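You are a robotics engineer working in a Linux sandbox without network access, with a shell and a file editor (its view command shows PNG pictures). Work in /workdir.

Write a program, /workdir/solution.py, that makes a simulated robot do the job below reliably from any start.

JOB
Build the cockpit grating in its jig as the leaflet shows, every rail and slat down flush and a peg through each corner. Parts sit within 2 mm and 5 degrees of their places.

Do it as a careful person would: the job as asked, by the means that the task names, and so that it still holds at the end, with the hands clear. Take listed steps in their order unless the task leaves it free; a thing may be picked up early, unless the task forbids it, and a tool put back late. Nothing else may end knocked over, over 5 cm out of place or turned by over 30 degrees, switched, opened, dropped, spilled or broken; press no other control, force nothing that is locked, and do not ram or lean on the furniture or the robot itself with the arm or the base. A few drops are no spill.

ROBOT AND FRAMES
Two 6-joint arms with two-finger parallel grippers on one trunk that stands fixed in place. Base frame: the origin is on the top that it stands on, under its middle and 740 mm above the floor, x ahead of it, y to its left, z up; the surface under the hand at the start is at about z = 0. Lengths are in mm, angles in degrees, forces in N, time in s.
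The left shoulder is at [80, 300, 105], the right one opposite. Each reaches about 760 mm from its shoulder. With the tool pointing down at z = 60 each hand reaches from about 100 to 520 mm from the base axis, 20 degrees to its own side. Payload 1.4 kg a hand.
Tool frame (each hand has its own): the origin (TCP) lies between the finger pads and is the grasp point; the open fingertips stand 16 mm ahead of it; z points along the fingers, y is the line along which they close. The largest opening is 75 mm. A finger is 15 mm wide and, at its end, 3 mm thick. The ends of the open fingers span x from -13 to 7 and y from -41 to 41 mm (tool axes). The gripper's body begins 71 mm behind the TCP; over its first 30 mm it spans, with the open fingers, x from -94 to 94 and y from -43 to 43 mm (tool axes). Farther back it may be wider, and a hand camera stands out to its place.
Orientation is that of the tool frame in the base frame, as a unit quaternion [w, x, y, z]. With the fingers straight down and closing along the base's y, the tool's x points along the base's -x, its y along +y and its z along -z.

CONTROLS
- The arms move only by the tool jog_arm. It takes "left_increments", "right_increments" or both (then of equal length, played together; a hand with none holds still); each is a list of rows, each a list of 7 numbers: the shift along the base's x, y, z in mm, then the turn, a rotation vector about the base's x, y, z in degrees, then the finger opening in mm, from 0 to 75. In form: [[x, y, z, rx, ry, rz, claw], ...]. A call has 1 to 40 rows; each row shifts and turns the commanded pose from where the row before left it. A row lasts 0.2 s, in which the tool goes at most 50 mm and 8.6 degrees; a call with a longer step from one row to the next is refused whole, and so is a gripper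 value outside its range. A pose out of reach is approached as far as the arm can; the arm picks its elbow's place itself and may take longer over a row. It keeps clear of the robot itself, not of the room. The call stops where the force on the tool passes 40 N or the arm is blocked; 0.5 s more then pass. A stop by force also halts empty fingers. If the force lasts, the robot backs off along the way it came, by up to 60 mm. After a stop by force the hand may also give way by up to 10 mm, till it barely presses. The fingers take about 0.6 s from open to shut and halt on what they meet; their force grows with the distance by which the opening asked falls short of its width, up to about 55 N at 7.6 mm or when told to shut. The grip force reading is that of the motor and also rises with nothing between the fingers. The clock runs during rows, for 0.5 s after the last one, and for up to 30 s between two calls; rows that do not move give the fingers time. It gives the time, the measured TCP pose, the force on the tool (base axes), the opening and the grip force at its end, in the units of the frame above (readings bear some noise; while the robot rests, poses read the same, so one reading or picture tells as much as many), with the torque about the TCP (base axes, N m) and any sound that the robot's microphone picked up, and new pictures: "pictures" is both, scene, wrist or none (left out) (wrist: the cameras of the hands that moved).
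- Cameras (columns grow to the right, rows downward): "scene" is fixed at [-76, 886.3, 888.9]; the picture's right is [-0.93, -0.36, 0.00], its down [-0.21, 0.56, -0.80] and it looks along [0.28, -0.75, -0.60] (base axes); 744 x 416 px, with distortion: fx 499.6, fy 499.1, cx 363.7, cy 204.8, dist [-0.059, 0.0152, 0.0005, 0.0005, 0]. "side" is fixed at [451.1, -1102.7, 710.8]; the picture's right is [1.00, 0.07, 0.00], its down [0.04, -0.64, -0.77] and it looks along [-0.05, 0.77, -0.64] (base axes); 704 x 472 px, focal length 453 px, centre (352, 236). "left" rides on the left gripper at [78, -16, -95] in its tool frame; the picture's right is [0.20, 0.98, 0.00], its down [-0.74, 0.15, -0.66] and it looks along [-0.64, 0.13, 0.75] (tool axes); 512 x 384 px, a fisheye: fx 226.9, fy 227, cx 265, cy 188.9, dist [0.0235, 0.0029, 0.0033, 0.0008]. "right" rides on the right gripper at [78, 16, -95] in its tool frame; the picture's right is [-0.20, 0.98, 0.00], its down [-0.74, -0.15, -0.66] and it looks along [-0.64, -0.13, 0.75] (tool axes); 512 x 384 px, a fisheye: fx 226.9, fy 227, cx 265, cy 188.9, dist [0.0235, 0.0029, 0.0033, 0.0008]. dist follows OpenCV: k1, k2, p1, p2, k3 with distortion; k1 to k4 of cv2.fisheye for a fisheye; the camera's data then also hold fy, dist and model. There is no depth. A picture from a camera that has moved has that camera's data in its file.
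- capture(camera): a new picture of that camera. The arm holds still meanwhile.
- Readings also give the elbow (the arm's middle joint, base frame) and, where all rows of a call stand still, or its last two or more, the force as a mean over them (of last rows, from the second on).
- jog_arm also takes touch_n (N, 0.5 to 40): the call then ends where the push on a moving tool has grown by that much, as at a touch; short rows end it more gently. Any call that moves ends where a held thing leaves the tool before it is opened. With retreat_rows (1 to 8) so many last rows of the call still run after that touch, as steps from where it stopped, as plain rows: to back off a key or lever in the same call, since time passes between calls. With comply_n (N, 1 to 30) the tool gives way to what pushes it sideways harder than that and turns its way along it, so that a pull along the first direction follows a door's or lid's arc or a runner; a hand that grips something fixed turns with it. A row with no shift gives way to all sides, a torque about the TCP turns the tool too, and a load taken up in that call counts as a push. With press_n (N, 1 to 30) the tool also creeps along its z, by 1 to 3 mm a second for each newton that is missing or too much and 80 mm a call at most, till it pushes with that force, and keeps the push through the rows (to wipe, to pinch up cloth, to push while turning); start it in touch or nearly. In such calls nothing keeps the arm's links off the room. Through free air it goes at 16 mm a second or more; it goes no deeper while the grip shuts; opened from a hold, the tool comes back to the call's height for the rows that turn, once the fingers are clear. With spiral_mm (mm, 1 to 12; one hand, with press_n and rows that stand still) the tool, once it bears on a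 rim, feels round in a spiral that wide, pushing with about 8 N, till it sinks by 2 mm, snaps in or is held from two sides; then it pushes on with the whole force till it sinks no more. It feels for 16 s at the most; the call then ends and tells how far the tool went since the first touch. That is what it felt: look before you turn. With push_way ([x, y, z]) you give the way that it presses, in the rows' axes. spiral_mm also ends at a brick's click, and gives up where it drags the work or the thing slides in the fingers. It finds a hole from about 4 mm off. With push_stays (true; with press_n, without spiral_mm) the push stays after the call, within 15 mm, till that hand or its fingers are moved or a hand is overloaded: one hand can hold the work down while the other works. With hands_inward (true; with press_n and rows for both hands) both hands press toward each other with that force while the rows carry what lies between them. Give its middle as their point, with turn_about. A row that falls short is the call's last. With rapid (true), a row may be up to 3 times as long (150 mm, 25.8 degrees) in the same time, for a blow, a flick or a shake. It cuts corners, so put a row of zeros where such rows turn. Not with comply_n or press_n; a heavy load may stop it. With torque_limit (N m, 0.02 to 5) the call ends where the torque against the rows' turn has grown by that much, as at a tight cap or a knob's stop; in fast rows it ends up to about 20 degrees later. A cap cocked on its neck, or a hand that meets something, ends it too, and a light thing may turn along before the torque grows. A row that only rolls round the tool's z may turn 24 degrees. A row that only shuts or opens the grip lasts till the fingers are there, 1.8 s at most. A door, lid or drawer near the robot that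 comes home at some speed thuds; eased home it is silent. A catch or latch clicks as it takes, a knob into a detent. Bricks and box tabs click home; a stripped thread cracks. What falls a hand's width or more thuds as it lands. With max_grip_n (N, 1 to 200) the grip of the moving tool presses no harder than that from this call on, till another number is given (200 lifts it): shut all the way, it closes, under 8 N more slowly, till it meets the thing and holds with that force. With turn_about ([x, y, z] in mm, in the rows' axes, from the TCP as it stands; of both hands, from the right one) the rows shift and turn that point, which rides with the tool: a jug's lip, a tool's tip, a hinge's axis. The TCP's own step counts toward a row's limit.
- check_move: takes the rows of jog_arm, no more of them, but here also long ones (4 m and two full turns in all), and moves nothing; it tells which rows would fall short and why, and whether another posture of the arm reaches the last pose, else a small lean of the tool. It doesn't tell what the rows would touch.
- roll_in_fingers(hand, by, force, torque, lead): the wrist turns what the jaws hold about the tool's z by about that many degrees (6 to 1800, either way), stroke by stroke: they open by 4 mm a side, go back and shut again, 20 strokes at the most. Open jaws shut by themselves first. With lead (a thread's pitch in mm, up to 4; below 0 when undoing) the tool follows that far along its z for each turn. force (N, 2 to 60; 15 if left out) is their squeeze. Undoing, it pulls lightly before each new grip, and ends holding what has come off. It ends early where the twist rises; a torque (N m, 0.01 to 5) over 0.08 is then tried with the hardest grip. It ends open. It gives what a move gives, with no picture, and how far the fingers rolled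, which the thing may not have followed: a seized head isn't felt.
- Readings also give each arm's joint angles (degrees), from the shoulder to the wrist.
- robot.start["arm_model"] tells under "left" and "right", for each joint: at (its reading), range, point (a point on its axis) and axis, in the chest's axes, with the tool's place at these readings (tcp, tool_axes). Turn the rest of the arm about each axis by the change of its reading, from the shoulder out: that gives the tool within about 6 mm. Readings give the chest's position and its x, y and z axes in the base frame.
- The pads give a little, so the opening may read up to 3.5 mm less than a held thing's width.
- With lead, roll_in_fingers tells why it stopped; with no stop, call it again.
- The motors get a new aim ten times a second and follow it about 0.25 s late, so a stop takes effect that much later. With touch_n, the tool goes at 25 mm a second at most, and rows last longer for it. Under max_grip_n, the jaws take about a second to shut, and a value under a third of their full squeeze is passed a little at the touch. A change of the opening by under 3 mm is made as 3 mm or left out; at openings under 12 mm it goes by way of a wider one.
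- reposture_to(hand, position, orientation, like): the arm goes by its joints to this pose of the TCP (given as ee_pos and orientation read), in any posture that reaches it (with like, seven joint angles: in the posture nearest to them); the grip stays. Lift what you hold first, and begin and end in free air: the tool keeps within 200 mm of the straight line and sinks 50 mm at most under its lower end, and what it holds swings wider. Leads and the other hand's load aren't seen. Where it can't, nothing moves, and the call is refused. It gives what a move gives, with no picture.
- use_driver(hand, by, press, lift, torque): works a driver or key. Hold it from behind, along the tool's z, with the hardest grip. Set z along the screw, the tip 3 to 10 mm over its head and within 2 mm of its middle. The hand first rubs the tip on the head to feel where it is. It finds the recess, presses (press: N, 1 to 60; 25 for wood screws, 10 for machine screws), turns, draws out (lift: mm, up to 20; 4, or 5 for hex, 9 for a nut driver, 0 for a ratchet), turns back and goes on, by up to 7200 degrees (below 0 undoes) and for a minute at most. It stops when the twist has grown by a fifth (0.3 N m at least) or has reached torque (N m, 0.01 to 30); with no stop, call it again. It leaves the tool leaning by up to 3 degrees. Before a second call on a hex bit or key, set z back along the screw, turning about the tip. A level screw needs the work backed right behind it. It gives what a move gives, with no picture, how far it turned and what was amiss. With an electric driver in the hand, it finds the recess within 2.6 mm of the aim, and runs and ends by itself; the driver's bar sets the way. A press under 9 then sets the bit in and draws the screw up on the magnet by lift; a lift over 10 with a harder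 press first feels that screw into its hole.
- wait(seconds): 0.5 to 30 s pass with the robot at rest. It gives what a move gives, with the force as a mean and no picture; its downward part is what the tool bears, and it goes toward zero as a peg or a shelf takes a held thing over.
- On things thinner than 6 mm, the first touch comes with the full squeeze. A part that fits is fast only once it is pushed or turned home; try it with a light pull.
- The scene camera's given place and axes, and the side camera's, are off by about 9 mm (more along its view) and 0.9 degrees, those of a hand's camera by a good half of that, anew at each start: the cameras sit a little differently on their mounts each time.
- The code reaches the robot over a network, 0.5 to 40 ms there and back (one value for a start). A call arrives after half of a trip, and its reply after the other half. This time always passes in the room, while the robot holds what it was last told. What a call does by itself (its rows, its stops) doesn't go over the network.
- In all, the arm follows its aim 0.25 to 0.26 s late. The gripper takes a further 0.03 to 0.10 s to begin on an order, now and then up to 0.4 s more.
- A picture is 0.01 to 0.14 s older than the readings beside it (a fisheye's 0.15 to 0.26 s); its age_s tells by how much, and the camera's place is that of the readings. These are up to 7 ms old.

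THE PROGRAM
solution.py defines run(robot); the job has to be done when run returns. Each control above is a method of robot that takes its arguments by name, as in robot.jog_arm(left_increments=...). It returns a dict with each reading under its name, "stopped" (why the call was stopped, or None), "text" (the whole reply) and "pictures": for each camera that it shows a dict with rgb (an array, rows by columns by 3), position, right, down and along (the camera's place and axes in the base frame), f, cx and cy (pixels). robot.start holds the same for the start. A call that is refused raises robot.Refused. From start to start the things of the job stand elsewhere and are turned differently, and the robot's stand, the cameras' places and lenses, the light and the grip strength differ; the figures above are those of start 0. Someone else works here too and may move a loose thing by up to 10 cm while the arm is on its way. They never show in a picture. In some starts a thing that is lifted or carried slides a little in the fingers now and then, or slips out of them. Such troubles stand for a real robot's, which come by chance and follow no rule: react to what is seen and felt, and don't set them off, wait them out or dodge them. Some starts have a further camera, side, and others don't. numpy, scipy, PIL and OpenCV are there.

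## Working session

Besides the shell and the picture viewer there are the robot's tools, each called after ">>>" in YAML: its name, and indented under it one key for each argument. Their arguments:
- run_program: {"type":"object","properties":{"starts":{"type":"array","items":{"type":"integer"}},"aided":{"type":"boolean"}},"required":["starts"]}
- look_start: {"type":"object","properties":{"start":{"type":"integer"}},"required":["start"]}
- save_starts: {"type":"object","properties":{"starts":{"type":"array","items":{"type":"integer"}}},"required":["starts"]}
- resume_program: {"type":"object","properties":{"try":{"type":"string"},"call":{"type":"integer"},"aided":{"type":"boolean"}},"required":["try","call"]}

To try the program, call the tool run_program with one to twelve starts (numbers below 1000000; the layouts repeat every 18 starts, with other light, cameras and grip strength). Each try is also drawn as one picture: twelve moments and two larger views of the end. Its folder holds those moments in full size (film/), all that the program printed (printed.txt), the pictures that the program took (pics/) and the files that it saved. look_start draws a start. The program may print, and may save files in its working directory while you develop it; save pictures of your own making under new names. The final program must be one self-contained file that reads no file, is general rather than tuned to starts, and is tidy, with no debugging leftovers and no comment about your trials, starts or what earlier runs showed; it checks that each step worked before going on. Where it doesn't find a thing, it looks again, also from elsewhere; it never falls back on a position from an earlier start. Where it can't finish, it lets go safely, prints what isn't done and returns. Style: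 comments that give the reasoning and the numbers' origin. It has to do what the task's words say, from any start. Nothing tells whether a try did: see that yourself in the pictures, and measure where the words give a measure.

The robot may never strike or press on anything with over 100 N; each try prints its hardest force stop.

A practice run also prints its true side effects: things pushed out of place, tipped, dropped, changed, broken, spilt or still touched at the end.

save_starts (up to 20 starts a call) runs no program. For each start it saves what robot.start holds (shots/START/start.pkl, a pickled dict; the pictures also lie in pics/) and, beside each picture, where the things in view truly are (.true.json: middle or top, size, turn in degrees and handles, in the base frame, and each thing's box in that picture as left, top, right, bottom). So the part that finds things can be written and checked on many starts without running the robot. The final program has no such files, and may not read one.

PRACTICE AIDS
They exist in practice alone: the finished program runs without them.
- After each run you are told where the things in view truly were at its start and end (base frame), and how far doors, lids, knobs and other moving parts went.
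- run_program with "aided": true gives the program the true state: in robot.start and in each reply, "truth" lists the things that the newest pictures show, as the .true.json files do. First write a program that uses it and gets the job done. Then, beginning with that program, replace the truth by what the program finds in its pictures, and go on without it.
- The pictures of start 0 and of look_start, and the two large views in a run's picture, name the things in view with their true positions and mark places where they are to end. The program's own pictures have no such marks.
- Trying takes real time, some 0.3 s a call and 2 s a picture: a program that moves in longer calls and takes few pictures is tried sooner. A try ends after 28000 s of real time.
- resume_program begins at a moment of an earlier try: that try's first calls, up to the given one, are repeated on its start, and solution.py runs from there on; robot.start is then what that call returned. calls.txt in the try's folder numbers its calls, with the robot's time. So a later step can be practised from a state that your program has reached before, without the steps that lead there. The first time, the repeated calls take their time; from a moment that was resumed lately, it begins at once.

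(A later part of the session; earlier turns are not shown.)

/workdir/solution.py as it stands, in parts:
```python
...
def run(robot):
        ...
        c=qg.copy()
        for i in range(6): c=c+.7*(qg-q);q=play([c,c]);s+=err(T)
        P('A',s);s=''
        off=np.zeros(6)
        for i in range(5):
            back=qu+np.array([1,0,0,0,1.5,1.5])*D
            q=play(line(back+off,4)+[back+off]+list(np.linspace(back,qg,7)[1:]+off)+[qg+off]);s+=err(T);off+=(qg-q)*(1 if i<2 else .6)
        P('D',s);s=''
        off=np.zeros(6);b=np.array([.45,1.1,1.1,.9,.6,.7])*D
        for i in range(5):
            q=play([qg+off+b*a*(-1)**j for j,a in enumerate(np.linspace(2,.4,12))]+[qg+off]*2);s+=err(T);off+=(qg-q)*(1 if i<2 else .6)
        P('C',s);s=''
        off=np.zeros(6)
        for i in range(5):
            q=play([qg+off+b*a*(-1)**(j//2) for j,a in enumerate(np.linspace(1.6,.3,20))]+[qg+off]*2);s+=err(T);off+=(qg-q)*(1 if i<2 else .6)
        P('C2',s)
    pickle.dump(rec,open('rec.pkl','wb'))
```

>>> run_program:
  starts: [1]
  aided: true

```text
start 1: the program crashed; ended at 26 s after 14 calls; force stops 0; side effects: none; picture: runs/006_start1/film.png
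truly, at the start (base frame, mm): long rail middle [342.0, -27.0, 10.0], turned 180.0 degrees; long rail middle [321.0, 54.0, 10.0], turned 171.0 degrees; short rail middle [160.0, -504.0, 10.0], turned 162.0 degrees; short rail middle [204.0, -332.0, 10.0], turned 83.0 degrees; corner peg middle [550.0, -457.0, 17.0], turned -19.0 degrees; corner peg middle [514.0, -336.0, 17.0], turned 97.0 degrees; corner peg middle [440.0, -316.0, 17.0], turned 110.0 degrees; corner peg middle [568.0, -692.0, 17.0], turned -111.0 degrees; long bearer middle [479.0, 313.0, 10.0], turned -171.0 degrees; long bearer middle [337.0, 155.0, 10.0], turned 4.0 degrees; long bearer middle [361.0, 216.0, 10.0], turned 1.0 degrees; cross slat middle [363.0, -396.0, 11.0], turned -100.0 degrees; cross slat middle [442.0, -441.0, 10.0], turned -101.0 degrees; cross slat middle [250.0, -641.0, 10.0], turned -158.0 degrees; cross slat middle [504.0, -454.0, 10.0], turned -90.0 degrees; cross slat middle [611.0, -495.0, 10.0], turned 86.0 degrees
truly, at the end (base frame, mm): long rail middle [342.0, -27.0, 10.0], turned 180.0 degrees; long rail middle [321.0, 54.0, 10.0], turned 171.0 degrees; short rail middle [160.0, -504.0, 10.0], turned 162.0 degrees; short rail middle [204.0, -332.0, 10.0], turned 83.0 degrees; corner peg middle [550.0, -457.0, 17.0], turned -19.0 degrees; corner peg middle [514.0, -336.0, 17.0], turned 97.0 degrees; corner peg middle [440.0, -316.0, 17.0], turned 110.0 degrees; corner peg middle [568.0, -692.0, 17.0], turned -111.0 degrees; long bearer middle [479.0, 313.0, 10.0], turned -171.0 degrees; long bearer middle [337.0, 155.0, 10.0], turned 4.0 degrees; long bearer middle [361.0, 216.0, 10.0], turned 1.0 degrees; cross slat middle [363.0, -396.0, 11.0], turned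 -100.0 degrees; cross slat middle [442.0, -441.0, 10.0], turned -101.0 degrees; cross slat middle [250.0, -641.0, 10.0], turned -158.0 degrees; cross slat middle [504.0, -454.0, 10.0], turned -90.0 degrees; cross slat middle [611.0, -495.0, 10.0], turned 86.0 degrees
Traceback (most recent call last):
  File "solution.py", line 83, in run
    q=play([qg+off+b*a*(-1)**j for j,a in enumerate(np.linspace(2,.4,12))]+[qg+off]*2);s+=err(T);off+=(qg-q)*(1 if i<2 else .6)
  File "solution.py", line 63, in play
    o=robot.jog_arm(right_increments=rows);S['T']=T;S['q']=qs[-1]
Refused: row 2 steps farther than a row can; nothing moved
```

```bash
cd /workdir; cat runs/006_start1/out.txt
```

```text
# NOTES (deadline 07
A   1.6   0.4   1.3  0.11 |  0.6   0.3  -0.2  0.11 | -0.4  -0.1  -1.3 -0.34 | -0.5  -0.2  -1.1 -0.34 | -0.6  -0.1  -1.0  0.00 | -0.7  -0.1  -1.0  0.00 | -0.8   0.1  -0.9  0.11 |
D  -0.1   1.2   0.7  0.46 |  1.0   0.5   1.2 -0.23 | -1.5   0.0  -0.2  0.23 |  1.5   0.0   2.2 -0.23 |  0.0  -0.3  -1.4  0.00 |
```

```bash
cd /workdir; sed -i 's/b=np.array(\[.45,1.1,1.1,.9,.6,.7\])/b=np.array([.45,1.1,-1.1,.9,.6,-.7])/' solution.py
```

```text
(no output)
```

>>> run_program:
  starts: [1]
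  aided: true

```text
start 1: the program ran to its end; ended at 269 s after 92 calls; force stops 0; side effects: none; picture: runs/007_start1/film.png
truly, at the start (base frame, mm): long rail middle [342.0, -27.0, 10.0], turned 180.0 degrees; long rail middle [321.0, 54.0, 10.0], turned 171.0 degrees; short rail middle [160.0, -504.0, 10.0], turned 162.0 degrees; short rail middle [204.0, -332.0, 10.0], turned 83.0 degrees; corner peg middle [550.0, -457.0, 17.0], turned -19.0 degrees; corner peg middle [514.0, -336.0, 17.0], turned 97.0 degrees; corner peg middle [440.0, -316.0, 17.0], turned 110.0 degrees; corner peg middle [568.0, -692.0, 17.0], turned -111.0 degrees; long bearer middle [479.0, 313.0, 10.0], turned -171.0 degrees; long bearer middle [337.0, 155.0, 10.0], turned 4.0 degrees; long bearer middle [361.0, 216.0, 10.0], turned 1.0 degrees; cross slat middle [363.0, -396.0, 11.0], turned -100.0 degrees; cross slat middle [442.0, -441.0, 10.0], turned -101.0 degrees; cross slat middle [250.0, -641.0, 10.0], turned -158.0 degrees; cross slat middle [504.0, -454.0, 10.0], turned -90.0 degrees; cross slat middle [611.0, -495.0, 10.0], turned 86.0 degrees
truly, at the end (base frame, mm): long rail middle [342.0, -27.0, 10.0], turned 180.0 degrees; long rail middle [321.0, 54.0, 10.0], turned 171.0 degrees; short rail middle [160.0, -504.0, 10.0], turned 162.0 degrees; short rail middle [204.0, -332.0, 10.0], turned 83.0 degrees; corner peg middle [550.0, -457.0, 17.0], turned -19.0 degrees; corner peg middle [514.0, -336.0, 17.0], turned 97.0 degrees; corner peg middle [440.0, -316.0, 17.0], turned 110.0 degrees; corner peg middle [568.0, -692.0, 17.0], turned -111.0 degrees; long bearer middle [479.0, 313.0, 10.0], turned -171.0 degrees; long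 bearer middle [337.0, 155.0, 10.0], turned 4.0 degrees; long bearer middle [361.0, 216.0, 10.0], turned 1.0 degrees; cross slat middle [363.0, -396.0, 11.0], turned -100.0 degrees; cross slat middle [442.0, -441.0, 10.0], turned -101.0 degrees; cross slat middle [250.0, -641.0, 10.0], turned -158.0 degrees; cross slat middle [504.0, -454.0, 10.0], turned -90.0 degrees; cross slat middle [611.0, -495.0, 10.0], turned 86.0 degrees
```

```bash
cd /workdir; cat runs/007_start1/out.txt
```

```text
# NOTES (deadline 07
A   1.6   0.4   1.3  0.11 |  0.6   0.3  -0.2  0.11 | -0.4  -0.1  -1.3 -0.34 | -0.5  -0.2  -1.1 -0.34 | -0.6  -0.1  -1.0  0.00 | -0.7  -0.1  -1.0  0.00 | -0.8   0.1  -0.9  0.11 |
D  -0.1   1.2   0.7  0.46 |  1.0   0.5   1.2 -0.23 | -1.5   0.0  -0.2  0.23 |  1.5   0.0   2.2 -0.23 |  0.0  -0.3  -1.4  0.00 |
C  -1.0   0.0  -1.0 -0.34 |  1.0   0.1  -0.3  0.11 |  1.1  -1.2  -0.7 -0.23 | -0.7   0.6   0.6  0.34 | -0.5   0.2   0.4 -0.23 |
C2   0.4   0.4  -2.4  0.00 |  1.0  -0.1   0.5 -0.11 | -1.6  -0.4  -0.2  0.00 | -0.9  -0.7   0.3 -0.11 |  0.4   0.9  -1.1 -0.11 |
A   1.6   0.4   4.6  0.00 |  0.6  -0.4   0.5  0.00 | -1.2  -0.4  -1.8  0.00 | -1.0  -0.1  -1.8  0.00 | -0.5  -0.4  -0.9  0.00 |  1.6   0.7  -1.1 -0.11 | -0.7  -0.2  -3.4  0.00 |
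D  -1.0   2.0  -2.0  0.23 | -0.1   0.9   1.1  0.00 |  0.5  -1.0  -1.1 -0.23 |  0.8  -0.5   0.3  0.00 | -0.6   0.9   2.1  0.23 |
C  -1.0   0.1  -2.4 -0.23 |  0.0   0.8  -0.3  0.00 | -1.0   0.0   0.9  0.00 |  0.9  -0.7  -0.7 -0.11 | -0.4  -0.2  -1.0  0.11 |
C2  -1.0  -0.1  -2.9 -0.46 |  0.5   1.3  -1.1  0.11 | -0.1  -0.6   0.5  0.00 | -0.7  -0.2   0.0  0.00 |  0.1   0.1  -0.1  0.00 |
A  -1.6   2.2  -5.0 -0.39 | -1.3   0.1  -2.5  0.10 | -0.5   0.0   0.9  0.10 |  0.3   1.3   1.7  0.02 |  0.5   0.9   0.4  0.02 |  0.4   0.6   0.4 -0.14 | -1.6  -0.3   0.5 -0.14 |
D  -2.2   3.4  -4.6  0.18 |  0.5  -0.2  -1.6  0.02 | -0.1  -0.4   0.6 -0.14 |  1.0   0.0   1.6  0.02 | -0.9   0.4   1.0  0.02 |
C  -1.1   1.7  -2.3 -0.14 |  0.0  -0.8  -1.6 -0.14 |  0.6   1.0  -1.0  0.02 | -1.5  -0.8  -1.2  0.02 |  0.7  -0.1   1.4 -0.30 |
C2  -0.8   1.1  -4.4 -0.14 |  0.7   0.3   1.8 -0.23 | -0.5  -0.6  -1.3  0.10 |  0.6  -0.4   0.8  0.02 |  0.8  -0.7  -1.0  0.02 |
A   2.4   1.7   1.6 -0.11 |  0.6   0.4  -0.1 -0.23 | -0.8   0.1  -1.6 -0.23 | -0.8  -0.3  -1.6 -0.23 | -0.7  -0.5  -1.3  0.23 | -0.8  -0.7  -1.2  0.23 | -0.3  -0.6  -1.4  0.00 |
D   1.8   2.8   1.3  0.23 | -1.0  -0.8  -0.2 -0.23 |  0.3   1.1   1.5  0.11 |  0.2  -1.0  -0.5  0.00 |  0.4   1.0   1.0 -0.11 |
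C   1.3   1.0  -1.6 -0.46 | -0.5  -1.1  -1.2  0.11 | -0.7   0.3   0.7 -0.23 |  0.1  -0.3  -0.3  0.00 |  1.8   1.2   0.6  0.00 |
C2   1.9   0.7  -2.9 -0.34 | -1.3  -0.2  -0.1 -0.11 | -0.5  -0.3   0.2 -0.11 |  0.5   0.7   0.7  0.11 |  1.0  -0.4  -0.7  0.00 |
```

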